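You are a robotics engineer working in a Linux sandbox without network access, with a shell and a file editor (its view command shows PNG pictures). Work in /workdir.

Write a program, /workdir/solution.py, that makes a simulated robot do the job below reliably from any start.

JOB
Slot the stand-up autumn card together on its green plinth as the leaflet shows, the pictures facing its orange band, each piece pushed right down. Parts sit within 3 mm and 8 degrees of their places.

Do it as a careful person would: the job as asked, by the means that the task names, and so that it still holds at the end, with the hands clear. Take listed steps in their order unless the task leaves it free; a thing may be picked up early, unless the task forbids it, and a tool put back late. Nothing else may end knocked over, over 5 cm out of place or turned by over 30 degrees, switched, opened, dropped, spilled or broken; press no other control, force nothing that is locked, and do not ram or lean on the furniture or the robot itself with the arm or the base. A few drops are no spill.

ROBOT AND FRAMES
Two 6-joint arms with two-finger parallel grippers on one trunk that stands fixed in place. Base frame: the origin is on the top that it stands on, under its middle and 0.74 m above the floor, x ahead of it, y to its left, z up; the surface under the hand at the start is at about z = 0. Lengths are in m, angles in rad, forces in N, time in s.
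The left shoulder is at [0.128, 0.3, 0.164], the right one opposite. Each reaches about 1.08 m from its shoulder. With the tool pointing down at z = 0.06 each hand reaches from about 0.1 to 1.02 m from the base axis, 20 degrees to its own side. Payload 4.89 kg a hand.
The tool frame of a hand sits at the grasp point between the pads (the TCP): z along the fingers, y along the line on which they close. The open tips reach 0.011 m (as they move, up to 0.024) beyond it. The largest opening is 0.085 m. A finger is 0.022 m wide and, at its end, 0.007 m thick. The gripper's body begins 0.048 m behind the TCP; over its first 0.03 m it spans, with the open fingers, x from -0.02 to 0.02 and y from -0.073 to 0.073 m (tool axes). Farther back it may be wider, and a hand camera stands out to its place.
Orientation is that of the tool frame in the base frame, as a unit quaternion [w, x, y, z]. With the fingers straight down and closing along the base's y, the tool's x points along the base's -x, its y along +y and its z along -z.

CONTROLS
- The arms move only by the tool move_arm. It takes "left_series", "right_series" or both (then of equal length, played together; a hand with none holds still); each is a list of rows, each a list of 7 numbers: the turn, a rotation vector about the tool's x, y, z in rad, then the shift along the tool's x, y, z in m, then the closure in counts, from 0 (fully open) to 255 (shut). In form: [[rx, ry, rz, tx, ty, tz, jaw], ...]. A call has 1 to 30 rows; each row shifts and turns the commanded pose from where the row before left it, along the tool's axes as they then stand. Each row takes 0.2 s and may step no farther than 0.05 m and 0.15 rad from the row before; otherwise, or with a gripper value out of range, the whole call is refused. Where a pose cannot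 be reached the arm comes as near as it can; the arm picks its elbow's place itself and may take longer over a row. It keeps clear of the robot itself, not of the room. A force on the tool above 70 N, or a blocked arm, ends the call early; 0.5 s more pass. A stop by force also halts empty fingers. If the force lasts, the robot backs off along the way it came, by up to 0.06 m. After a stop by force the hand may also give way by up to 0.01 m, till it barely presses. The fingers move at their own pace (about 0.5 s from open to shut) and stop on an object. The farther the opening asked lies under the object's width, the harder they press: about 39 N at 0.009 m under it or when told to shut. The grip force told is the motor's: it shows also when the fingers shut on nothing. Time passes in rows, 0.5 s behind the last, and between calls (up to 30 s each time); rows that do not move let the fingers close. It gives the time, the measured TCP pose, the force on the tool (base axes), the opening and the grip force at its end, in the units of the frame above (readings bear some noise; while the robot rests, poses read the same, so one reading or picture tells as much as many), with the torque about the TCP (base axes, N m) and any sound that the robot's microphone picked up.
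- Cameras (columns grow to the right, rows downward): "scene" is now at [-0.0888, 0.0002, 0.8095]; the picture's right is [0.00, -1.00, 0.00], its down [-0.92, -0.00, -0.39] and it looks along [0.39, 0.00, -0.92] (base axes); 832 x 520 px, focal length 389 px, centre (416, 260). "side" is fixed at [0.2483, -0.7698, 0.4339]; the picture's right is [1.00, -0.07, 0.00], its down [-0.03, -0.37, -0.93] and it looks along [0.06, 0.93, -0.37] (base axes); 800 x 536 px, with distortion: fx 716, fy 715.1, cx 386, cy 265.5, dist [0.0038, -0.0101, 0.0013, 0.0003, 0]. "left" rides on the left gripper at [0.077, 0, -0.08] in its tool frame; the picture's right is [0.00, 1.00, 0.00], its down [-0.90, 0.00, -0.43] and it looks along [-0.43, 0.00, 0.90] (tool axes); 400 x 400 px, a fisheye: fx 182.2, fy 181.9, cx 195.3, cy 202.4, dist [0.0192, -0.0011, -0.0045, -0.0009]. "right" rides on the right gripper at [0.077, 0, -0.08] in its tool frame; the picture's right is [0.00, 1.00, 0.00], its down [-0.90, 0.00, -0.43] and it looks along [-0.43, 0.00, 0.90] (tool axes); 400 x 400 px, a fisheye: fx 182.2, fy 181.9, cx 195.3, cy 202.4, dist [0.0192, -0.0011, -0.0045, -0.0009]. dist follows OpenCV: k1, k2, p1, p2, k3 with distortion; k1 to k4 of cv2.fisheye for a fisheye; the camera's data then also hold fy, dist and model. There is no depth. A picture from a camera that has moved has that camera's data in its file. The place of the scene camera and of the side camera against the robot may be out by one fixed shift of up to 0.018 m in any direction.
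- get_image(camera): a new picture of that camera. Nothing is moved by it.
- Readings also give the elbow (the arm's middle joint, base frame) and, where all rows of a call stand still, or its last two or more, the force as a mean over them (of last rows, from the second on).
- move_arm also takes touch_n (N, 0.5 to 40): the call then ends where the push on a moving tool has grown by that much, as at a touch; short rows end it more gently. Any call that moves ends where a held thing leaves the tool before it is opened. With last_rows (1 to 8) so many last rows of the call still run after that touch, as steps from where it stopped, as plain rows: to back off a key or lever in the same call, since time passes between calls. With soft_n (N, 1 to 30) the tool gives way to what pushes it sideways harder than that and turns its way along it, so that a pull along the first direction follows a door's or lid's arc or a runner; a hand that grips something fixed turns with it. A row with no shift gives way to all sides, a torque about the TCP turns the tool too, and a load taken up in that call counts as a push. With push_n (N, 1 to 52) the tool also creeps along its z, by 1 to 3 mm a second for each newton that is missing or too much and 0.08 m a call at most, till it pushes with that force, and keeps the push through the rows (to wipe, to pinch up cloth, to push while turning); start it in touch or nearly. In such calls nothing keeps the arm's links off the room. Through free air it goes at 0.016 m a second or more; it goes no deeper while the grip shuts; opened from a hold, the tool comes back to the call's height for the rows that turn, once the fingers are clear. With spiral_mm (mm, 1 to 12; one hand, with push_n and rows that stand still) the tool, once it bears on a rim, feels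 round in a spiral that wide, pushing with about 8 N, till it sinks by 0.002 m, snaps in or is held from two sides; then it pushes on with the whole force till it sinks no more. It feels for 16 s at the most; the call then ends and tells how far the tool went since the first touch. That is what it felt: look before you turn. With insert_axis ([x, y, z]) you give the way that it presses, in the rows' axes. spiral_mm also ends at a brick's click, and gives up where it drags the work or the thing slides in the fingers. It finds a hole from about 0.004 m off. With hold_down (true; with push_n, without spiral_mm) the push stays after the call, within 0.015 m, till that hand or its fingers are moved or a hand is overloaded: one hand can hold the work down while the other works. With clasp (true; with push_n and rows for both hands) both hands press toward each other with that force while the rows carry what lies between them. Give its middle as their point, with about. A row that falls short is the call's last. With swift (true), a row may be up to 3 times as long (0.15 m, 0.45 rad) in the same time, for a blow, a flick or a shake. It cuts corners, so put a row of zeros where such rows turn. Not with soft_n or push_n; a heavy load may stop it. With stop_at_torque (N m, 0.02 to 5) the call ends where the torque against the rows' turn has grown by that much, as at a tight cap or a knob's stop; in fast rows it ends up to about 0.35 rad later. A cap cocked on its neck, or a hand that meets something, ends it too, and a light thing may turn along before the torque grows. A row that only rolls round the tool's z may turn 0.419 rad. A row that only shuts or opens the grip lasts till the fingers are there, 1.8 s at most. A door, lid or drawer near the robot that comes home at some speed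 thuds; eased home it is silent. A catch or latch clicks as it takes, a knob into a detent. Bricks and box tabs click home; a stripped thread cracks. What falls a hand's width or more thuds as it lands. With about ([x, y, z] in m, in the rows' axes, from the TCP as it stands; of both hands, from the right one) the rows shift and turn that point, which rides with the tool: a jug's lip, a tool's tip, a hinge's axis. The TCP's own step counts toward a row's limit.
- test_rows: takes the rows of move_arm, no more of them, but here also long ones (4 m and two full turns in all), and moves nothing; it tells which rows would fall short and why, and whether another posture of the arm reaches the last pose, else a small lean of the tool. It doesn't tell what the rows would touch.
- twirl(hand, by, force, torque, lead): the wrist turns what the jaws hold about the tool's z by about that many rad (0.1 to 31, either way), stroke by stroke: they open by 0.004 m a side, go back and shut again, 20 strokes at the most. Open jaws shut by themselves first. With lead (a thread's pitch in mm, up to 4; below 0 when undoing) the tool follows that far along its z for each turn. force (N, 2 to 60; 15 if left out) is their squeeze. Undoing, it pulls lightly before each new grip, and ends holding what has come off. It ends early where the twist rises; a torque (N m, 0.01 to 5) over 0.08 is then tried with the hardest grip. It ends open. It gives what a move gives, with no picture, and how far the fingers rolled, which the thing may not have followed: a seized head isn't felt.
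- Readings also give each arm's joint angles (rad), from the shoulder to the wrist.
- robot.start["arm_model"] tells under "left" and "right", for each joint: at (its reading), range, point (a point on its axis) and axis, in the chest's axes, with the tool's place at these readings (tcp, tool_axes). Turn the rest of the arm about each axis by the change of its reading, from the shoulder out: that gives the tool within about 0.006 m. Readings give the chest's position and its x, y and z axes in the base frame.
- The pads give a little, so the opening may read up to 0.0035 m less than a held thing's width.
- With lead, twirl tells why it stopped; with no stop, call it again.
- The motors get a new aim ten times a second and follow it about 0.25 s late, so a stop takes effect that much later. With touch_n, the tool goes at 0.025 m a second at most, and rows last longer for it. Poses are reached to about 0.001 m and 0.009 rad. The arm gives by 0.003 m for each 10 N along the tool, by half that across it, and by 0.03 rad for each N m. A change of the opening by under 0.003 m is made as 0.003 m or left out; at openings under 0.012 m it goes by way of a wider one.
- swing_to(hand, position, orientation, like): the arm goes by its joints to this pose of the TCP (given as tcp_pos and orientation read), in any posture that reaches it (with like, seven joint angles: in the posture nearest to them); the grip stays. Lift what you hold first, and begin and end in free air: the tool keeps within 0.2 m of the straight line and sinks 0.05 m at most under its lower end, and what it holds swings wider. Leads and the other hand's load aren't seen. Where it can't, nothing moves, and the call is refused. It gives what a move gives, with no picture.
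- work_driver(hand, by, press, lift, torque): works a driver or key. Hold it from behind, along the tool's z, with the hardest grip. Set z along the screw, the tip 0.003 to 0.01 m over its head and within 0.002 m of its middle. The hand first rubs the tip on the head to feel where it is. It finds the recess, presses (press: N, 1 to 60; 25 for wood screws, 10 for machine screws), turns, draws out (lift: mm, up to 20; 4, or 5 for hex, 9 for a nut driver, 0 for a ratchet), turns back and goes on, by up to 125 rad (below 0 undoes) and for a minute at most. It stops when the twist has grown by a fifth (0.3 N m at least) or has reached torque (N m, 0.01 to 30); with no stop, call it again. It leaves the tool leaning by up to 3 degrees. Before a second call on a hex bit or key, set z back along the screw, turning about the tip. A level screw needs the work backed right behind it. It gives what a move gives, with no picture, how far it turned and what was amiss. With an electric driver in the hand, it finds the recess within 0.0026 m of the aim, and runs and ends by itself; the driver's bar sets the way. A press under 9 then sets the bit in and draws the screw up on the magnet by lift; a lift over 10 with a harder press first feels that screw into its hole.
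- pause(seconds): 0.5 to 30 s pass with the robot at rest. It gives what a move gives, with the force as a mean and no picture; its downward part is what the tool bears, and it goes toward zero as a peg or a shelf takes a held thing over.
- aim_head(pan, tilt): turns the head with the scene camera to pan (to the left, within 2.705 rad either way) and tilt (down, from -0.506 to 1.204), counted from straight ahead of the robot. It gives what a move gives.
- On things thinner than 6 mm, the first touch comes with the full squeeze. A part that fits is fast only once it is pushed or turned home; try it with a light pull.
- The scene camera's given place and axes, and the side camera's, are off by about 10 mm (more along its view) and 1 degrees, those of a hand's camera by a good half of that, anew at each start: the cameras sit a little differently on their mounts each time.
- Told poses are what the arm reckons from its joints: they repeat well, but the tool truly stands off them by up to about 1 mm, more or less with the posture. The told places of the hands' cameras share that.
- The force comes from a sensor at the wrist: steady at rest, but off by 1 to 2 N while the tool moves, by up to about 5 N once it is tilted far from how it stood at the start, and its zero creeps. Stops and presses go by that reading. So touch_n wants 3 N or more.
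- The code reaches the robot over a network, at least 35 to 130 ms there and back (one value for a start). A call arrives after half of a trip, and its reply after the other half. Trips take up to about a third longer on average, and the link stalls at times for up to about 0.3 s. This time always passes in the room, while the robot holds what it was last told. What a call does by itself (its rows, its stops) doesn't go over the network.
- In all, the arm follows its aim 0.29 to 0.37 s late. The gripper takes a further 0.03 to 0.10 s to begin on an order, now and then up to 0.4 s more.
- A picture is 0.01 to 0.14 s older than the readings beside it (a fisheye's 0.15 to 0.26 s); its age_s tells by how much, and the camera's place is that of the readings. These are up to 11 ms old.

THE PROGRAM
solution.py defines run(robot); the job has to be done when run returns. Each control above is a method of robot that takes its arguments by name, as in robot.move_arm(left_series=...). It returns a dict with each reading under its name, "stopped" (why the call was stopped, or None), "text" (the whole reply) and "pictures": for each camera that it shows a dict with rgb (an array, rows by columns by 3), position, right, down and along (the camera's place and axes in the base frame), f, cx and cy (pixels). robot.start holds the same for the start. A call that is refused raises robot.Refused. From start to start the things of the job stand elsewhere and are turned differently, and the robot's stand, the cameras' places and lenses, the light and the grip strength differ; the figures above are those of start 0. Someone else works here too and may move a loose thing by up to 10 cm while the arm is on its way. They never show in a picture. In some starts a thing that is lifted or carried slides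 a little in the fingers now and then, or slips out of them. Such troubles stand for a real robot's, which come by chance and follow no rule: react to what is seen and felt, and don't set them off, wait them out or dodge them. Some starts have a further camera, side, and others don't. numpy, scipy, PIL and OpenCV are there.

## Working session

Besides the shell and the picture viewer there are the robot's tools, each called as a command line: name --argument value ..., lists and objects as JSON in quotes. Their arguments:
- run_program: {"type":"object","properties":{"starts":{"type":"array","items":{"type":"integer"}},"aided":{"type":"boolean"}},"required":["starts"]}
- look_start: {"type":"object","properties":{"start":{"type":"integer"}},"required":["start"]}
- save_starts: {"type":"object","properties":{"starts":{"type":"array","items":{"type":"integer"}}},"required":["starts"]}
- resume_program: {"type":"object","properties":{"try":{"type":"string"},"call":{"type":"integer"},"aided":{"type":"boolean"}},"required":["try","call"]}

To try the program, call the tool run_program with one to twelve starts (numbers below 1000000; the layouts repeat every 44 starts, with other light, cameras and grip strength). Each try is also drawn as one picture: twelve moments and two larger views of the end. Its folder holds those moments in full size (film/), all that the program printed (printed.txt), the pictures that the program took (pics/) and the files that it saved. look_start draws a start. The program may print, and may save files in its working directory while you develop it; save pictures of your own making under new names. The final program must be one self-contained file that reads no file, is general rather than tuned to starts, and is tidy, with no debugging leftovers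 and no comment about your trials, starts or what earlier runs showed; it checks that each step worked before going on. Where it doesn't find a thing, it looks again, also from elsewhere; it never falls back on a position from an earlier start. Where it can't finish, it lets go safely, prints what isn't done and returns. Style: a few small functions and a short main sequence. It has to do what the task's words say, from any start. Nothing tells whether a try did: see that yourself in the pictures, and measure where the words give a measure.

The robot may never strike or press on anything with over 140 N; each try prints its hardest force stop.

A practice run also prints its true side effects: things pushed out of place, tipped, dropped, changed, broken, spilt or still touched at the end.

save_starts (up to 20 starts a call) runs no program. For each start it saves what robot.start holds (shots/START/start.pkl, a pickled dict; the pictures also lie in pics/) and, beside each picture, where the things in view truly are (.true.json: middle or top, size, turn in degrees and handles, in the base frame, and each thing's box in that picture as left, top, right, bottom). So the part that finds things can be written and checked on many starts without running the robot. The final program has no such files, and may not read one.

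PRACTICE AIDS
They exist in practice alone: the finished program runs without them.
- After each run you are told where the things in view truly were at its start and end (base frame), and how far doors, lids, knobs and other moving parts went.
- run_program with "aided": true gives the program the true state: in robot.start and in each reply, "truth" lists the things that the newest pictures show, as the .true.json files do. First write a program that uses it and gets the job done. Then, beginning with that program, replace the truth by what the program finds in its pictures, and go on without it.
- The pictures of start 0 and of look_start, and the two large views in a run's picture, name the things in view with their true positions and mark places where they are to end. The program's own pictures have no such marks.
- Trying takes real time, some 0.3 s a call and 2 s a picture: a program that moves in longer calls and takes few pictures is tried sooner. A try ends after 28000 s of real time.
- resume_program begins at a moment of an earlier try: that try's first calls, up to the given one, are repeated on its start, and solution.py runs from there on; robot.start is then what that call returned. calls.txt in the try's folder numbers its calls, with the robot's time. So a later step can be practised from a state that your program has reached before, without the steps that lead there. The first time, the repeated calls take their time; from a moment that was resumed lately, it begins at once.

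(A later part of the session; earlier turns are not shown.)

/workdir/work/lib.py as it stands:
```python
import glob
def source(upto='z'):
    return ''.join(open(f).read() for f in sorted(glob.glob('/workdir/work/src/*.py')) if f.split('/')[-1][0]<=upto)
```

```bash
cd /workdir; grep -n "far_side\|PATIENCE\|^def \|^class \|    def " solution.py | sed -n 1,260p; ls runs | tail -5; ls runs/042* | head
```

```text
19:class Trouble(Exception):
25:def frame(at=(0, 0, 0), turn=(0, 0, 0)):
32:def frames(at, turns):
38:def axes_frame(at, x, z):
44:def moved(pose, shift):
48:def apply(pose, points):
53:def between(a, b):
59:def distance(a, b):
65:def line_to(a, b, stride=0.04):
71:def dot(a, b):
75:def norm(v):
79:def unit(v):
83:def few(rows, count):
87:def in_parts(function, rows, size=10000):
92:def pointing_down(at, yaw=0.0, pitch=0.0):
102:def outline(right, left=None):
147:class Board:
150:    def __init__(self, name, size, top, slots):
156:class Piece:
159:    def __init__(self, name, goal, turn, entry):
177:    def inside(self, x, z):
182:    def pose(self):
186:    def fitted(self):
189:    def leave(self):
194:def make_boards():
212:def joints_for(side, pose):
232:def rod(a, b, radius, count):
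237:def arm_balls():
255:def posture(side, q):
267:def tip_reach(opening):
273:def hand_balls(opening):
284:def carry_balls(pose, balls):
288:def gap(a, b):
300:PATIENCE = 4800
303:class Arm:
306:    def __init__(self, robot, side):
311:    def read(self, key):
315:    def pose(self):
319:    def load(self):
322:    def stance(self, pose):
325:    def rows(self, poses):
329:    def play(self, poses, **how):
338:    def check_reach(self, pose):
344:    def follow(self, *legs):
352:    def go(self, pose, stride=0.04):
355:    def feel(self, pose, force=4, stride=0.002):
362:    def grip(self, opening):
367:class Bench:
370:    def __init__(self, robot):
378:    def overdue(self):
379:        return max(arm.reading["clock"] for arm in self.arms.values()) > PATIENCE
382:    def plinth(self):
386:    def holders(self):
390:    def missing(self):
395:    def far_side(self):
400:    def other(self, arm):
403:    def ground(self, points):
411:    def clearance(self, balls):
417:    def standing(self, but=None):
428:class Stance:
431:    def __init__(self, side, pose, opening=AJAR, load=NOTHING, floor=0.016):
438:    def leeway(self, bench, things):
443:        behind = np.maximum((bench.far_side - x) * 0.89 + z * 0.45, np.minimum(z - 0.28, 0.63 - x))
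451:def resting_pose(side, bearing):
460:def sweep_room(arm, stances, things):
469:def best_rest(bench, arm, stances, things):
484:def room_for(bench, arm, stances, things):
492:def is_free(bench, arm, pose):
496:def swing(side, a, b):
505:def routes(arm, goal):
515:def clear_way(bench, arm, goal, room_left):
519:    def room(legs, margins):
539:def go_round(bench, arm, goal):
546:def travel(bench, arm, goal, *then):
556:def view_pose(at, yaw):
563:class View:
566:    def __init__(self, arm, picture):
575:    def pose(self):
578:    def pixels(self, points):
586:    def sample(self, pixels, image=None):
591:    def depths(self, things):
602:    def sees(self, points, depths):
608:class Sight:
611:    def __init__(self, bench, view, but=None, base=np.eye(4)):
614:    def shows(self, points, margin=0):
618:def look(arm):
626:def board_marks(board, eye):
640:def mark_pixels(view, pose, marks):
647:def trace(view, pose, marks, reach):
664:def fit(sights, pose_of, start, spread, reaches):
672:        def misses(values):
682:def on_table(values, view=None):
686:def table_values(pose):
690:def board_sight(view, board, pose, things):
695:def fit_board(view, board, pose, things, reaches=(4, 2, 1.5)):
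704:def fit_mount(views, board, pose, things, reaches):
706:    def seeming(values, view):
720:def from_above(view, height, cell=CELL):
727:def likeness(board, maps, flip):
729:    def part(name, x, y, width, height):
741:def spot_boards(view, boards):
769:def rim_match(sight, rim, poses):
789:def face_match(sight, piece, poses):
804:def match(sights, piece, poses):
815:def visit(bench, arm, pose, *then):
822:def first_free(bench, arm, poses):
826:def overlap(a, pose_a, b, pose_b, margin=-0.03):
833:def sightings(bench, view):
847:def find_boards(bench):
867:def calibrate(bench, arm, board):
884:def views_round(bench, centre, slants=SLANTS, heights=(0.24, 0.28), spin=0):
903:def refit(view, board, pose, things):
913:def board_in(bench, view, board):
924:def board_views(bench, board, centre, *how):
929:def groove_places(board, piece, turn, step=0.002, margin=0.0):
937:def locate(bench, piece, views, reach=0.006):
946:def sort_out(bench, views):
968:def search_holders(bench):
975:def seating(bench, piece, views, place):
982:def check_card(bench):
993:def look_again(bench, piece):
1002:def slid_back(bench, piece):
1025:def hints(view, piece, boards):
1045:class Evidence:
1048:    def __init__(self, bench, piece, views):
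1053:    def shared(self, points):
1058:        fading = np.clip(20 * (self.bench.far_side + 0.03 - points[..., :1]), 0, 1)
1061:    def merit(self, poses):
1072:class Space:
1075:    def __init__(self, evidence, near, reach):
1080:        def slabs(counts):
1087:    def scorer(self, piece, blur):
1091:        def score(poses):
1099:    def spots(self, count):
1106:def settled(bench, piece, poses):
1113:def scattered(bench, piece, spots):
1122:def nudged(piece, poses, moves):
1129:def best_of(piece, poses, scores, count):
1138:def climb(score, piece, poses, rounds):
1151:def distinct(piece, poses, count):
1160:def polish(score, piece, pose):
1168:def candidates(evidence, near, reach):
1181:def sharp_look(bench, piece, near):
1194:def laid_flat(piece, pose, way=0 * X):
1201:def levelled(bench, piece, pose):
1213:def note_place(bench, piece, pose, views):
1229:def find_fallen(bench, piece):
1240:        if merit > doubtful and centre[0] < bench.far_side + 0.02:
1257:def depth_of(piece):
1262:def top_grip(piece, flip, lean=0):
1266:def grip_room(bench, arm, grip, ends, things):
1272:def overreach(arm, poses):
1277:def best_grip(bench, piece, ends):
1290:def pair_up(bench):
1300:def tightest_step(bench, shift):
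1314:def free_groove(bench, arm, piece, hold):
1327:def pinches(piece):
1339:def onward_grips(bench, arm, piece):
1348:def givers(bench, piece):
1353:def hand_room(bench, tool, opening, things):
1359:def arm_room(bench, arm, tool, opening, things):
1366:def best_pinch(bench, arms, piece, pose):
1379:def meeting(bench, giver):
1396:def best_press(bench, points, things):
1410:def best_drag(bench, arms, piece):
1423:            if room > -0.012 and centre[0] + shifts[-1, 0] < bench.far_side:
1432:def holds(arm):
1436:def check_hold(arm):
1441:def flattened(grip):
1447:def rise(arm, by):
1451:def take(bench, arm, piece, grip):
1472:def hover(bench, arm, board, place, entry):
1484:def set_over(arm, goal, height):
1489:def lower(arm, goal, height=-0.006, force=6):
1496:def rub(arm, goal, height, axis=1):
1502:def sag(arm, spot, height):
1510:def slot_in(bench, arm, board, place):
1528:def work_down(arm, goal, height, enough):
1538:def cross_lap(bench, arm, piece):
1560:def fit_in(bench, arm, piece):
1567:def release(arm, board, place):
1574:def stow(bench, arm):
1582:def wedge(bench, arm, width):
1587:    def rocked(angle, turn):
1600:def straddle(arm, tool):
1605:    def tilted(turn, aside, depth):
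1618:def pinch(bench, arm, piece, width, grip):
1643:def hand_over(bench, giver):
1667:def drag(bench, arm, pose, shift, force):
1677:def slide_plinth(bench):
1696:def set_right(bench, piece):
1717:def advance(bench, piece):
1737:def lift_clear(bench):
1752:def take_stock(bench):
1767:def assemble(bench):
1781:def unfold(bench):
1790:def withdraw(bench):
1803:def attempt(robot, step, bench):
1813:def run(robot):
042_start335
042_start336
042_start337
042_start338
042_start339
runs/042_start330:
calls.txt
film
film.png
pics
printed.txt
solution.py

runs/042_start331:
calls.txt
```

```bash
cd /workdir/work; wc -l src/*; cat final.py
```

```text
   94 src/a_geo.py
  105 src/b_kit.py
   96 src/c_kin.py
  264 src/d_arm.py
  248 src/e_see.py
  216 src/f_find.py
  233 src/f_loose.py
  180 src/g_plan.py
  320 src/h_fit.py
   92 src/i_run.py
 1848 total
# builds the final single file: the sources without their notes
import re,sys; sys.path.insert(0,'/workdir/work')
from lib import source
s=''.join(l for l in source().splitlines(True) if not re.match(r'\s*note\(',l))
s=re.sub(r'\n{4,}','\n\n\n',s); s=re.sub(r'([^\n])\n{1,2}(# -----)',r'\1\n\n\n\2',s).rstrip()+'\n'
assert not re.search(r'\bnote\(|\bG\[',s)
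compile(s,'solution.py','exec'); open(sys.argv[1] if len(sys.argv)>1 else '/workdir/solution.py','w').write(s)
print(len(s.splitlines()),'lines; long:',[i+1 for i,l in enumerate(s.splitlines()) if len(l)>120])
```

```bash
cd /workdir; sed -n 296,560p solution.py
```

```text
# ---------------------------------------------------------------- moving

WIDE, AJAR, SHUT = 0.085, 0.024, 0.0
PATIENCE = 4800


class Arm:
    """One arm with its last readings, its camera's mount, the piece it holds and its pose on that piece."""

    def __init__(self, robot, side):
        self.robot, self.side, self.reading = robot, side, robot.start
        self.opening, self.piece, self.hold = WIDE, None, None
        self.mount, self.calibrated, self.caution = np.eye(4), False, 0.0

    def read(self, key):
        return np.array(self.reading[f"{self.side}_{key}"])

    @property
    def pose(self):
        return frame(self.read("tcp_pos"), Rotation.from_quat(self.read("orientation")[[1, 2, 3, 0]]).as_rotvec())

    @property
    def load(self):
        return carry_balls(np.linalg.inv(self.hold), self.piece.balls) if self.piece else NOTHING

    def stance(self, pose):
        return Stance(self.side, pose, self.opening, self.load)

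    def rows(self, poses):
        jaw = max(0, round(255 * (1 - self.opening / WIDE)))
        return [[*map(float, np.concatenate(step)), jaw] for step in map(between, [self.pose] + poses, poses)]

    def play(self, poses, **how):
        """Runs through the poses. Returns why the arm stopped early, or None."""
        rows = self.rows(poses)
        for first in range(0, len(rows), 30):
            self.reading = self.robot.move_arm(**{f"{self.side}_series": rows[first:first + 30]}, **how)
            if self.reading["stopped"]:
                return self.reading["stopped"]
        return None

    def check_reach(self, pose):
        """An arm that falls short of a pose keeps more room from then on."""
        if distance(self.pose, pose) > 0.008:
            self.caution += 0.003
            raise Trouble(f"the {self.side} arm fell short")

    def follow(self, *legs):
        """Runs through each list of poses and halts after it."""
        for poses in legs:
            if len(poses) > 1 or distance(self.pose, poses[0]) > 0.0005:
                if stopped := self.play(poses):
                    raise Trouble(f"the {self.side} arm {stopped}")
                self.check_reach(poses[-1])

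    def go(self, pose, stride=0.04):
        self.follow(line_to(self.pose, pose, stride))

    def feel(self, pose, force=4, stride=0.002):
        """Goes toward the pose till it touches something. Returns whether it did."""
        touched = self.play(line_to(self.pose, pose, stride), touch_n=force) is not None
        if not touched:
            self.check_reach(pose)
        return touched

    def grip(self, opening):
        self.opening = opening
        self.play([self.pose] * 2)


class Bench:
    """The robot and what it knows of the kit."""

    def __init__(self, robot):
        self.arms = {side: Arm(robot, side) for side in MIRROR}
        self.boards = make_boards()
        self.table = Board("table", (0, 0), 0, [])
        self.table.pose = np.eye(4)
        self.pieces = [Piece(*step) for step in STEPS]

    @property
    def overdue(self):
        return max(arm.reading["clock"] for arm in self.arms.values()) > PATIENCE

    @property
    def plinth(self):
        return self.boards[0]

    @property
    def holders(self):
        return self.boards[1:]

    @property
    def missing(self):
        held = [arm.piece for arm in self.arms.values()]
        return [piece for piece in self.pieces if piece.board is None and piece not in held]

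    @property
    def far_side(self):
        """The leaflet stands no nearer than this."""
        return max([0.37] + [board.pose[0] @ [*corner, 1] for board in self.boards if board.pose is not None
                             for corner in board.corners]) + 0.01

    def other(self, arm):
        return next(other for other in self.arms.values() if other is not arm)

    def ground(self, points):
        """The height of the table or the board under each point."""
        heights = np.zeros(points.shape[:-1])
        for board in self.boards:
            x, y, _ = np.moveaxis(np.abs(apply(np.linalg.inv(board.pose), points)), -1, 0)
            heights[(x < board.size[0] / 2) & (y < board.size[1] / 2)] = board.top
        return heights

    def clearance(self, balls):
        """How far the balls keep from the table and the boards."""
        rooms = [balls[:, 2]] + [norm(np.maximum(np.abs(apply(np.linalg.inv(board.pose), balls[:, :3]))
                                                 - [*board.size / 2, board.top], 0)) for board in self.boards]
        return np.min(rooms - balls[:, 3])

    def standing(self, but=None):
        """Balls round the standing pieces. The far half of a holder counts as full until it has been searched."""
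        balls = [carry_balls(piece.pose, piece.balls) for piece in self.pieces if piece.board and piece is not but]
        for holder in self.holders:
            if holder.pose is not None and not holder.searched:
                tops = apply(holder.pose, [(t * length, y, 0.115) for _, y, length in holder.slots
                                           for t in np.linspace(-0.4, 0.4, 12)])
                balls += [(*top, 0.005) for top in tops if top[0] > holder.pose[0, 3]]
        return np.vstack([NOTHING] + balls)


class Stance:
    """An arm with its tool at a pose: joint angles, balls round it all, and those that the robot keeps off itself."""

    def __init__(self, side, pose, opening=AJAR, load=NOTHING, floor=0.016):
        self.side, self.floor, self.q, self.balls = side, floor, joints_for(side, pose), NOTHING
        if self.q is not None:
            links = posture(side, self.q)[1]
            self.balls = np.vstack([links, carry_balls(pose, np.vstack([hand_balls(opening), load]))])
            self.guarded = np.vstack([links[FOREARM_END:], carry_balls(pose, hand_balls(WIDE)[:-2])])

    def leeway(self, bench, things):
        """Spare room to the joints' ends, the robot, the things, the boards and the leaflet behind them."""
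        if self.q is None:
            return -1.0
        x, _, z, radius = self.balls[FOREARM_END:].T
        behind = np.maximum((bench.far_side - x) * 0.89 + z * 0.45, np.minimum(z - 0.28, 0.63 - x))
        body = min(0.3 * np.minimum(self.q - JOINT_LOW, JOINT_HIGH - self.q).min(), gap(self.balls, MAST) - 0.01,
                   3 * (gap(self.guarded, self.balls[:ROOT]) - 0.029),
                   gap(self.balls[FOREARM_END:], self.balls[:ROOT]) - 0.015)
        return min(body - bench.arms[self.side].caution, gap(self.balls, things) - 0.004,
                   (z - radius).min() - self.floor, (behind - radius).min())


def resting_pose(side, bearing):
    at = np.array([SHOULDER[0] + 0.33 * np.cos(bearing), SHOULDER[1] + 0.33 * np.sin(bearing), 0.38])
    return pointing_down(at * MIRROR[side], bearing * MIRROR[side][1] + np.pi / 2)


BEARINGS = (0.2, -0.3, 0.6, -0.9, -1.5, -2.1)
RESTING = {side: [Stance(side, resting_pose(side, bearing), WIDE) for bearing in BEARINGS] for side in MIRROR}


def sweep_room(arm, stances, things):
    """Spare room of the shoulder, which swings low over the table, on its way to these stances."""
    pans = [joints_for(arm.side, arm.pose)[0]] + [stance.q[0] for stance in stances if stance.q is not None]
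    balls = [(*(SHOULDER + [-reach * np.sin(pan), reach * np.cos(pan), -low]) * MIRROR[arm.side], radius)
             for pan in np.arange(min(pans), max(pans) + 0.04, 0.08) for reach in (0.12, 0.158)
             for low, radius in ((0, 0.06), (0.03, 0.047))]
    return gap(np.array(balls), things) - 0.004


def best_rest(bench, arm, stances, things):
    """Where the other arm is out of the way of these stances: the spare room and its pose."""
    other, balls = bench.other(arm), np.vstack([stance.balls for stance in stances])
    rests = sorted(zip(RESTING[other.side], BEARINGS),
                   key=lambda rest: distance(other.pose, resting_pose(other.side, rest[1])) > 0.02)
    best = (-np.inf, None)
    for stance, bearing in rests:
        room = min(gap(balls, stance.balls) - 0.05, sweep_room(other, [stance], things), 0.005)
        if room > best[0]:
            best = (room, resting_pose(other.side, bearing))
        if room == 0.005:
            break
    return best


def room_for(bench, arm, stances, things):
    """The least spare room at these stances, up to 5 mm."""
    room = min(stance.leeway(bench, things) for stance in stances)
    if room < -0.03:
        return room
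    return min(room, sweep_room(arm, stances, things), best_rest(bench, arm, stances, things)[0])


def is_free(bench, arm, pose):
    return room_for(bench, arm, [arm.stance(pose)], bench.standing()) > 0.002


def swing(side, a, b):
    """Poses from a to b with all joints turning evenly."""
    qa, qb = joints_for(side, a), joints_for(side, b)
    for count in itertools.count(max(1, int(np.abs(qb - qa).max() / 0.14))):
        poses = [posture(side, q)[0] for q in np.linspace(qa, qb, count + 1)]
        if all(len(line_to(p, q, 0.045)) == 1 for p, q in zip(poses, poses[1:])):
            return poses[1:]


def routes(arm, goal):
    """Ways to the goal as lists of legs: up, across and down, at growing heights and by way of a resting pose."""
    for via, height in itertools.product((None, BEARINGS[0]), (0, 0.2, 0.26, 0.32, 0.38)):
        a, b = (moved(p, max(0, height - p[2, 3]) * Z) for p in (arm.pose, goal))
        if all(joints_for(arm.side, p) is not None for p in (a, b)):
            stops = [a, b] if via is None else [a, resting_pose(arm.side, via), b]
            across = [p for pair in zip(stops, stops[1:]) for p in swing(arm.side, *pair)]
            yield line_to(arm.pose, a), across, line_to(b, goal)


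def clear_way(bench, arm, goal, room_left):
    """The legs of the lowest clear way to the goal; room_left(stances) tells how much room the other arm leaves."""
    things = bench.standing()

    def room(legs, margins):
        stances = [(arm.stance(pose), margin) for leg, margin in zip(legs, margins) for pose in leg]
        passed = [stance for stance, _ in stances]
        return min(room_left(passed), sweep_room(arm, passed, things),
                   *(min(stance.leeway(bench, things), gap(stance.balls[FOREARM_END:], things) - margin)
                     for stance, margin in stances))

    needed = min(room([[arm.pose, goal]], [0]), 0.002) - 0.002
    best, most = None, -np.inf
    for legs in routes(arm, goal):
        spare = room(legs, (0, 0.015, 0))
        if spare > most:
            best, most = legs, spare
        if spare >= needed:
            break
    if most < max(needed - 0.012, -0.1):
        raise Trouble(f"there is no clear way for the {arm.side} arm")
    return best


def go_round(bench, arm, goal):
    """Takes the arm to the goal while the other one stays where it is."""
    other = bench.other(arm)
    rival = other.stance(other.pose).balls
    arm.follow(*clear_way(bench, arm, goal, lambda stances: min(gap(s.balls, rival) for s in stances) - 0.05))


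def travel(bench, arm, goal, *then):
    """Takes the arm to the goal, once the other one rests clear of the way and of the poses that follow."""
    other, things, later = bench.other(arm), bench.standing(), [arm.stance(pose) for pose in then]
    legs = clear_way(bench, arm, goal, lambda stances: best_rest(bench, arm, stances + later, things)[0])
    rest = best_rest(bench, arm, [arm.stance(pose) for leg in legs for pose in leg] + later, things)[1]
    if distance(other.pose, rest) > 0.02:
        go_round(bench, other, rest)
    arm.follow(*legs)


def view_pose(at, yaw):
    """The pose of a hand that points down and has its camera at this point."""
    return pointing_down(at, yaw) @ frame(-LENS[:3, 3])
```

```bash
cd /workdir; sed -n 810,1256p solution.py
```

```text
SLANTS = (-0.54, -0.21, 0.21, 0.54)
SURVEY = (("right", -0.2), ("right", 0.0), ("left", 0.25), ("left", 0.55), ("left", 0.75), ("right", -0.45))


def visit(bench, arm, pose, *then):
    if bench.overdue:
        raise Trouble("the job has taken too long")
    travel(bench, arm, pose, *then)
    return look(arm)


def first_free(bench, arm, poses):
    return next((pose for pose in poses if is_free(bench, arm, pose)), None)


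def overlap(a, pose_a, b, pose_b, margin=-0.03):
    """Whether two boards at these poses, each larger by the margin, would share ground."""
    boxes = [(tuple(pose[:2, 3]), tuple(board.size + margin), np.degrees(table_values(pose)[2]))
             for board, pose in ((a, pose_a), (b, pose_b))]
    return cv2.rotatedRectangleIntersection(*boxes)[0] != cv2.INTERSECT_NONE


def sightings(bench, view):
    """Where the view shows each board, as (merit, board, pose). A holder stays turned the way it was."""
    for board, (score, pose) in zip(bench.boards, spot_boards(view, bench.boards)):
        if view.arm.calibrated:
            stayed, share = fit_board(view, board, board.pose, bench.standing())
            yield share - 0.5, board, stayed
            pose, share = refit(view, board, pose, NOTHING)
        else:
            pose, _, (share,) = fit_mount([view], board, pose, NOTHING, (4, 2, 1.5))
        if board.name != "plinth" and board.pose is not None and board.pose[:3, 0] @ pose[:3, 0] < 0:
            pose = pose @ frame(turn=np.pi * Z)
        yield score * share, board, pose


def find_boards(bench):
    """Looks over the table from above till the plinth and both holders are found."""
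    seen = []
    for count, (side, y) in enumerate(SURVEY, 1):
        arm = bench.arms[side]
        pose = first_free(bench, arm, [view_pose([x, y, z], 0) for x in (0.25, 0.32) for z in (0.34, 0.39)])
        if pose is not None:
            seen += sightings(bench, visit(bench, arm, pose))
        found, least = {}, 0.3 if count < len(SURVEY) else 0.2
        for merit, board, pose in sorted(seen, key=FIRST, reverse=True):
            taken = board in found or any(overlap(board, pose, *other) for other in found.items())
            if merit > least and not taken:
                found[board] = pose
        for board, pose in found.items():
            board.pose = pose
        if count >= 3 and len(found) == len(bench.boards):
            return
    raise Trouble("the plinth and its two holders were not all found")


def calibrate(bench, arm, board):
    """Finds how the camera sits on the hand, from views of a board with the hand turned, if it is in reach."""
    poses = [view_pose(board.pose[:3, 3] + 0.23 * Z, yaw) for yaw in np.arange(12) * np.pi / 6]
    poses = [pose for pose in poses if not arm.calibrated and is_free(bench, arm, pose)]
    if len(poses) < 4:
        return
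    poses.sort(key=lambda pose: joints_for(arm.side, pose)[5])
    shifts = np.array([[0, 0, 0], [0, 0.07, 0], [0.05, 0, -0.03], [0, -0.07, 0], [0, 0, 0]])
    poses = [first_free(bench, arm, [poses[round(k)] @ frame(shift * way) for way in (1, [1, -1, 1], 0)])
             for k, shift in zip(np.linspace(0, len(poses) - 1, 5), shifts)]
    views = [visit(bench, arm, pose, *poses) for pose in poses]
    pose, error, shares = fit_mount(views, board, board.pose, bench.standing(), (16, 10, 6, 3, 1.5, 1.5))
    if min(shares) < (0.7 if board is bench.plinth else 0.6):
        raise Trouble(f"the {arm.side} camera's views of the {board.name} do not agree")
    board.pose, arm.mount, arm.calibrated = pose, arm.mount @ error, True


def views_round(bench, centre, slants=SLANTS, heights=(0.24, 0.28), spin=0):
    """Views of a point on the table from before and behind it, each from the lowest height that is free.

    What counts as before moves on round the point by spin from view to view."""
    views, (x, y, yaw) = [], table_values(centre)
    arms = sorted((arm for arm in bench.arms.values() if arm.calibrated), key=lambda arm: y * MIRROR[arm.side][1])
    for count, slant in enumerate(slants):
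        front = on_table((x, y, yaw + count * spin))
        poses = [front @ view_pose([0, slant * z, z], k * np.pi / 4) for z in heights for k in (0, 4, 1, 3, 5, 7, 2, 6)]
        for arm in arms:
            pose = first_free(bench, arm, poses)
            if pose is not None:
                views.append(visit(bench, arm, pose))
                break
    if not views:
        raise Trouble("no hand can look at that spot")
    return views


def refit(view, board, pose, things):
    """Like fit_board, also from guesses along the board's slots."""
    best = fit_board(view, board, pose, things)
    for shift in (0, 0.015, -0.015, 0.03, -0.03):
        if best[1] < 0.8:
            trial = fit_board(view, board, pose @ frame(shift * X), things, (12, 6, 3, 1.5))
            best = trial if trial[1] > best[1] else best
    return best


def board_in(bench, view, board):
    """Updates the board's pose from the view and returns it."""
    if board is not bench.table:
        pose, share = refit(view, board, board.pose, bench.standing())
        shifted = board is bench.plinth and distance(pose, board.pose) > 0.005
        if share < (0.88 if shifted else 0.55 if board.searched else 0.4):
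            raise Trouble(f"the {board.name} is not where it was")
        board.pose = pose
    return board.pose


def board_views(bench, board, centre, *how):
    """Views round a spot on a board, each with the pose that it shows the board at."""
    return [(view, board_in(bench, view, board)) for view in views_round(bench, centre, *how)]


def groove_places(board, piece, turn, step=0.002, margin=0.0):
    """The places, a step apart, at which the piece can stand in the board's slots, turned this way."""
    foot = piece.outline[piece.outline[:, 1] < 0.009, 0] * np.cos(turn)
    low, high = foot.min() - margin, foot.max() + margin
    return np.array([frame((x + shift, y, board.top - SLOT_DEPTH), turn * Z) for x, y, length in board.slots
                     for shift in np.arange(-length / 2 - low, length / 2 - high + 0.001, step)]).reshape(-1, 4, 4)


def locate(bench, piece, views, reach=0.006):
    """How far from its place the views (view, pose of its board) show the piece: shift along its foot, and lean."""
    steps = list(itertools.product(np.arange(-reach, reach + 1e-4, 0.0005), np.linspace(-0.07, 0.07, 15)))
    places = np.array([piece.place @ frame(x * X, lean * X) for x, lean in steps])
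    rim = piece.rim[piece.rim[:, 2] > piece.height - 0.001] if piece.name == "banner" else piece.rim
    scores = np.mean([rim_match(Sight(bench, view, piece, base), rim, places) for view, base in views], 0)
    return np.average(steps, 0, np.exp(2 * (scores - scores.max())))


def sort_out(bench, views):
    """Gives each missing piece the best free place in the grooves, from the views of each holder."""
    lost, finds = bench.missing, []
    for holder in views:
        sights, facings = [Sight(bench, view, None, base) for view, base in views[holder]], []
        for turn in (holder.facing,) if holder.searched else (0, np.pi):
            places = {piece: groove_places(holder, piece, turn) for piece in lost}
            scores = {piece: match(sights, piece, places[piece]) for piece in lost if len(places[piece])}
            facings.append((sum(score.max() for score in scores.values()), turn, places, scores))
        _, holder.facing, places, scores = max(facings, key=FIRST)
        finds += [(score, piece, holder, place) for piece in scores
                  for score, place in zip(scores[piece], places[piece]) if score > 5]
    for holder in views:
        holder.searched = True
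    for _, piece, holder, place in sorted(finds, key=FIRST, reverse=True):
        if piece.board is None and gap(carry_balls(holder.pose @ place, piece.balls), bench.standing()) > 0:
            piece.board, piece.place = holder, place
    for piece in lost:
        if piece.board:
            piece.place = piece.place @ frame(locate(bench, piece, views[piece.board])[0] * X)


def search_holders(bench):
    """Finds the missing pieces that stand in the holders."""
    sort_out(bench, {holder: board_views(bench, holder, holder.pose) for holder in bench.holders})
    for piece in bench.missing:
        piece.lost = bench.plinth.pose


def seating(bench, piece, views, place):
    """How well the views of a board show the piece right down at this place, and how well standing on top of it."""
    sights = [Sight(bench, view, piece, base) for view, base in views]
    return [match(sights, piece, np.array([place @ frame((0, y, up), lean * X) for y in (-0.001, 0, 0.001)
                                           for lean in np.linspace(-0.07, 0.07, 9)])).max() for up in (0, SLOT_DEPTH)]


def check_card(bench):
    """Counts a piece as lost unless it is seen standing right down at its place."""
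    pieces = [piece for piece in bench.pieces if piece.fitted]
    if pieces:
        views = board_views(bench, bench.plinth, bench.plinth.pose, (-0.6, -0.3, 0.1, 0.45), (0.26, 0.3))
        for piece in pieces:
            down, on_top = seating(bench, piece, views, piece.goal)
            if down < max(4, 0.6 * on_top):
                piece.leave()


def look_again(bench, piece):
    """Finds from several views just where a piece stands. It counts as lost if they do not show it."""
    views = board_views(bench, piece.board, piece.pose)
    piece.place = piece.place @ frame(locate(bench, piece, views, 0.012)[0] * X)
    if seating(bench, piece, views, piece.place)[0] < 4:
        piece.leave()
        raise Trouble(f"the {piece.name} is not where it was")


def slid_back(bench, piece):
    """Looks whether a piece has dropped into a slot right under the hand that it left. Returns whether it has."""
    for board in bench.boards:
        places = [piece.goal] if board is bench.plinth else [place for turn in (0, np.pi)
                                                             for place in groove_places(board, piece, turn, 0.001)]
        places = [place for place in places
                  if distance(on_table(table_values(piece.lost)), on_table(table_values(board.pose @ place))) < 0.015]
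        if places:
            views = board_views(bench, board, piece.lost)
            sights = [Sight(bench, view, piece, base) for view, base in views]
            place = places[match(sights, piece, np.array(places)).argmax()]
            down, on_top = seating(bench, piece, views, place)
            if down > max(0.15 * len(piece.rim), 1.5 * on_top):
                piece.board, piece.place = board, place
    return piece.board is not None


# ---------------------------------------------------------------- finding a piece that fell

VOXEL = 0.002
RANDOM = np.random.default_rng(0)


def hints(view, piece, boards):
    """For each pixel, how likely it lies on the piece's face, going by its colour, and how likely on its rim."""
    tint = -np.diff(cv2.GaussianBlur(view.shade, (0, 0), 0.7))
    bins = tuple(np.moveaxis(np.clip(np.round(tint / 0.025 + 30), 0, 99).astype(int), 2, 0))
    counts = np.zeros((100, 100))
    np.add.at(counts, bins, view.depths(NOTHING) > 1)
    common = gaussian_filter(counts / counts.sum(), 1)[bins] / 0.025 ** 2
    own = sum(np.exp(-0.5 * (norm(tint - mean) / width) ** 2) / (4 * np.pi * width ** 2)
              for mean, width in ((piece.tints[0][:2], 0.18), (PLAIN[:2], 0.07))) * (view.shade[..., 1] > 4.3)
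    white = np.exp(-0.5 * (norm(tint - np.array(PLAIN[:2]) / 3) / 0.06) ** 2) * (view.shade[..., 1] > 5.15)
    face = np.maximum(own / (own + common + 0.05), 0.8 * white)
    ridge = np.tanh(cv2.morphologyEx(view.shade[..., 2], cv2.MORPH_TOPHAT, np.ones((5, 5))) / 0.15)
    face = np.maximum(cv2.morphologyEx(face, cv2.MORPH_OPEN, np.ones((3, 3))), face * ridge)
    edge, new = np.tanh(norm(np.dstack(view.slopes)) / 0.15) * cv2.dilate(face, np.ones((5, 5))), np.ones(face.shape)
    for board in boards:
        for pixel in view.pixels(apply(board.pose, board_marks(board, Z)[:, :3])):
            cv2.circle(new, np.round(pixel).astype(int), 4, 0.4, -1)
    return np.dstack([face, gaussian_filter(edge * new, 0.7)]).astype(np.float32)


class Evidence:
    """What some views show of a piece that is neither in a hand nor at a known place."""

    def __init__(self, bench, piece, views):
        self.bench, self.piece = bench, piece
        self.sights = [Sight(bench, view, piece) for view in views]
        self.maps = [hints(view, piece, bench.boards) for view in views]

    def shared(self, points):
        """The hints that all views share at these rows of points. They fade out toward the leaflet."""
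        logs = sum(np.log(0.1 + np.where(sight.view.sees(points, sight.depths)[..., None],
                                         sight.view.sample(sight.view.pixels(points), image).clip(0), 0.15))
                   for sight, image in zip(self.sights, self.maps))
        fading = np.clip(20 * (self.bench.far_side + 0.03 - points[..., :1]), 0, 1)
        return (np.exp(logs / len(self.sights)) - 0.1) * fading

    def merit(self, poses):
        """How well poses match. Those count for more that stand as the piece was held, or rest, or are in a slot."""
        piece, upright = self.piece, np.exp((poses[:, 2, 2] - 1) / 0.002)
        face, rim = (self.shared(apply(poses, points)) for points in (few(piece.face, 30), few(piece.rim[:, :3], 50)))
        sunk = (settled(self.bench, piece, poses) - poses)[:, 2, 3]
        afloat = np.minimum(np.abs(sunk), np.where(upright > 0.01, np.abs(sunk - SLOT_DEPTH), 1))
        as_held = upright * (poses[:, :3, 0] @ piece.lost[:3, 0])
        return (match(self.sights, piece, poses) * (0.1 + 0.5 * face[..., 0].mean(1) + rim[..., 1].mean(1))
                * (1 - np.clip(40 * (afloat - 0.002), 0, 0.3)) * (1 + 0.2 * as_held))


class Space:
    """The room over the table round a point: for each voxel, the shared hints and its height over the ground."""

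    def __init__(self, evidence, near, reach):
        bench, reach = evidence.bench, reach + np.ptp(evidence.piece.outline, axis=0).max() / 2
        self.corner, self.shape = np.array([*near[:2] - reach, -0.0125]), (int(2 * reach / VOXEL),) * 2 + (75,)
        row = self.corner + VOXEL * np.indices((1, *self.shape[1:])).reshape(3, -1).T

        def slabs(counts):
            points = row + VOXEL * counts[:, None, None] * X
            return np.dstack([evidence.shared(points), points[..., 2] - bench.ground(points)]).astype(np.float32)

        self.values = in_parts(slabs, np.arange(self.shape[0]), 10).reshape(*self.shape, 3)
        self.values[[0, -1]] = self.values[:, [0, -1]] = 0

    def scorer(self, piece, blur):
        """A quick measure of how well poses of the piece agree with the hints and rest on the ground."""
        values = gaussian_filter(self.values, (blur, blur, blur, 0)).reshape(-1, 3)

        def score(poses):
            face, rim = (values.take(np.ravel_multi_index(tuple(cells.astype(int).T), self.shape, "clip"), 0)
                         for points in (few(piece.face, 20), few(piece.rim[:, :3], 40))
                         for cells in [apply(moved(poses, -self.corner), points) / VOXEL + 0.5])
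            afloat = np.maximum(np.abs(rim[..., 2].min(0)) - 0.003, 0)
            return 0.5 * face[..., 0].mean(0) + rim[..., 1].mean(0) - 20 * afloat
        return score

    def spots(self, count):
        """Random points on the table, the more of them where the hints are stronger."""
        weight = gaussian_filter(self.values[..., 7:30, 0], 2).max(2) ** 2 + 1e-9
        cells = np.unravel_index(RANDOM.choice(weight.size, count, p=(weight / weight.sum()).ravel()), weight.shape)
        return self.corner + VOXEL * np.c_[cells[0], cells[1], np.zeros(count)]


def settled(bench, piece, poses):
    """The poses raised or lowered till the piece rests on the ground."""
    rim, poses = apply(poses, few(piece.rim[:, :3], 30)), poses.copy()
    poses[:, 2, 3] += (bench.ground(rim) - rim[..., 2]).max(1) + np.abs(poses[:, 2, 1]) * THICK / 2
    return poses


def scattered(bench, piece, spots):
    """Random ways for a piece to come to rest at these spots: upright, on edge, leaning or nearly flat."""
    kind, spin, yaw = RANDOM.random((3, len(spots)))
    tilt = np.select([kind < 0.3, kind < 0.4], [0, RANDOM.uniform(-1.5, 1.5, len(spots))],
                     RANDOM.normal(RANDOM.choice([-np.pi / 2, np.pi / 2], len(spots)), 0.25))
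    turns = Rotation.from_euler("yxz", np.c_[2 * np.pi * spin * (kind > 0.15), tilt, 2 * np.pi * yaw])
    return settled(bench, piece, frames(spots, turns) @ frame(-piece.centre))


def nudged(piece, poses, moves):
    """The poses shifted and turned about the piece's centre; turns are given by how far they move its rim."""
    x, _, z = 1.5 * piece.rim[:, :3].std(0)
    steps = frames(moves[:, :3], Rotation.from_rotvec(moves[:, 3:] / [z, np.hypot(x, z), x]))
    return poses @ frame(piece.centre) @ steps @ frame(-piece.centre)


def best_of(piece, poses, scores, count):
    """The best poses, where those that crowd at one spot count for less."""
    poses, rank = poses[np.argsort(-scores)], np.arange(len(poses))
    spots = np.round(apply(poses, piece.centre[None])[:, 0] / 0.02) @ [1, 1000, 0]
    order, rivals = np.argsort(spots, kind="stable"), rank.copy()
    rivals[order] = rank - np.searchsorted(spots[order], spots[order])
    return poses[np.argsort((rivals + 1) * np.sqrt(rank - rivals + 1))[:count]]


def climb(score, piece, poses, rounds):
    """Improves poses by random trials, in rounds of (poses kept, trials for each, step). Returns the best first."""
    scores = in_parts(score, poses)
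    for keep, trials, step in rounds:
        poses = np.repeat(best_of(piece, poses, scores, keep), trials, 0)
        moves = RANDOM.normal(0, step, (len(poses), 6)) * (RANDOM.random((len(poses), 6)) < 0.6)
        moves[::trials] = 0
        poses = nudged(piece, poses, moves)
        scores = in_parts(score, poses).reshape(-1, trials)
        poses, scores = poses[np.arange(len(scores)) * trials + scores.argmax(1)], scores.max(1)
    return best_of(piece, poses, scores, len(poses))


def distinct(piece, poses, count):
    """The first so many poses that differ from those before them."""
    marks, kept = apply(poses, few(piece.rim[:, :3], 6)), [0]
    for k in range(len(poses)):
        if len(kept) < count and norm(marks[kept] - marks[k]).mean(1).min() > 0.003:
            kept.append(k)
    return poses[kept]


def polish(score, piece, pose):
    """The best pose near this one, after its score."""
    best = differential_evolution(lambda moves: -score(nudged(piece, pose, moves.T)), [(-0.007, 0.007)] * 6,
                                  x0=np.zeros(6), popsize=6, maxiter=35, tol=0.002, recombination=0.9,
                                  mutation=(0.4, 0.8), rng=RANDOM, vectorized=True, updating="deferred", polish=False)
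    return -best.fun, nudged(piece, pose, best.x[None])[0]


def candidates(evidence, near, reach):
    """The poses round a point that the evidence bears out best."""
    bench, piece, space = evidence.bench, evidence.piece, Space(evidence, near, reach)
    poses = in_parts(functools.partial(scattered, bench, piece), space.spots(150000))
    poses = climb(space.scorer(piece, 1.2), piece, poses, [(5000, 10, 0.004), (3000, 15, 0.003)])
    poses = distinct(piece, climb(space.scorer(piece, 0.5), piece, poses,
                                  [(2000, 15, 0.003), (1500, 20, 0.002), (1500, 20, 0.0015), (1500, 20, 0.001)]), 150)
    poses = np.vstack([poses, poses @ frame(2 * piece.centre * X, np.pi * Z), [bench.plinth.pose @ piece.goal]] +
                      [board.pose @ groove_places(board, piece, turn) for board in bench.boards for turn in (0, np.pi)])
    poses = poses[norm(apply(poses, piece.centre[None])[:, 0, :2] - near[:2]) < 1.5 * reach]
    return climb(evidence.merit, piece, poses, [(100, 8, 0.0015), (50, 12, 0.0015), (25, 20, 0.001), (12, 25, 0.001)])


def sharp_look(bench, piece, near):
    """Looks round a point for the piece, then closely at the likeliest spot. Returns merit, pose and the views."""
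    views = views_round(bench, frame(near, RANDOM.uniform(0, 2 * np.pi) * Z), [0.55] * 5, spin=0.4 * np.pi)
    pose = candidates(Evidence(bench, piece, views), near, 0.15)[0]
    near, top = apply(pose, piece.centre), apply(pose, piece.rim[:, :3])[:, 2].max()
    heights = [z for z in (0.15, 0.19, 0.24, 0.28) if z > min(top, 0.13) + 0.115]
    yaw = np.arctan2(pose[1, 1], pose[0, 1]) + np.pi / 4
    views += views_round(bench, frame(near, yaw * Z), [0.5] * 4, heights, np.pi / 2)
    evidence = Evidence(bench, piece, views)
    poses = distinct(piece, candidates(evidence, near, 0.03), 3)
    return *max((polish(evidence.merit, piece, pose) for pose in poses), key=FIRST), views


def laid_flat(piece, pose, way=0 * X):
    """The pose of a piece once it lies flat; one that stands on an edge falls the given way."""
    normal, centre = pose[:3, 1], apply(pose, piece.centre)
    tip = Rotation.align_vectors([Z], [normal * np.sign(normal @ (Z - 0.2 * way))])[0].as_rotvec()
    return frame(centre, tip) @ frame(-centre) @ pose


def levelled(bench, piece, pose):
    """The pose at rest on the ground. A piece that nearly stands, or nearly lies flat unpropped, does so wholly."""
    if pose[2, 2] > 0.995:
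        pose = on_table(table_values(pose))
    elif abs(pose[2, 1]) > 0.985:
        flat = settled(bench, piece, laid_flat(piece, pose)[None])[0]
        centre = apply(flat, piece.centre[None])
        if centre[0, 2] - bench.ground(centre)[0] < THICK:
            return flat
    return settled(bench, piece, pose[None])[0]


def note_place(bench, piece, pose, views):
    """Notes where the piece is: at its goal, in a slot or groove, or loose on the table."""
    places = sorted(((board, place) for board in bench.boards for turn in (0, np.pi)
                     for place in groove_places(board, piece, turn)),
                    key=lambda spot: distance(spot[0].pose @ spot[1], pose))
    for board, place in [(bench.plinth, piece.goal)] + places:
        turn, shift = between(board.pose @ place, pose)
        if norm(shift) < 0.005 and norm(turn) < 0.15:
            piece.board, piece.place = board, place
            break
    else:
        piece.board, piece.place = bench.table, levelled(bench, piece, pose)
    if not piece.fitted and piece.place[2, 2] > 0.9999:
        piece.place = piece.place @ frame(locate(bench, piece, [(view, piece.board.pose) for view in views])[0] * X)


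def find_fallen(bench, piece):
    """Searches for a piece round where it was last, and farther off unless it shows clearly there."""
    slipped, piece.slipped = piece.slipped, False
    if slipped and slid_back(bench, piece):
        return
    last, finds = apply(piece.lost, piece.centre), []
    doubtful = (7 + 0.16 * len(piece.rim)) * 0.8 ** piece.vain_searches
    for near in last + 0.17 * np.array([0 * X, X, Y, -Y, -X]):
        merit, pose, views = sharp_look(bench, piece, np.clip(near, [0.12, -0.7, 0], [0.42, 0.9, 0]))
        centre = apply(pose, piece.centre)
        merit *= 1 - max(0, norm((centre - last)[:2]) - 0.1)
        if merit > doubtful and centre[0] < bench.far_side + 0.02:
            finds.append((merit, pose, views))
            if merit > (1.2 + 0.5 * piece.misses) * doubtful:
                break
    piece.vain_searches = 0 if finds else piece.vain_searches + 1
    if not finds:
        raise Trouble(f"the {piece.name} was not found")
    note_place(bench, piece, *max(finds, key=FIRST)[1:])


# ---------------------------------------------------------------- planning

LEANS = (0, 0.15, -0.15, 0.3, -0.3, 0.45, -0.45, 0.6, -0.6)
ROOMY, TIGHT = 0.005, -0.005
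SPARE, SQUEEZE = 0.012, 0.011
```

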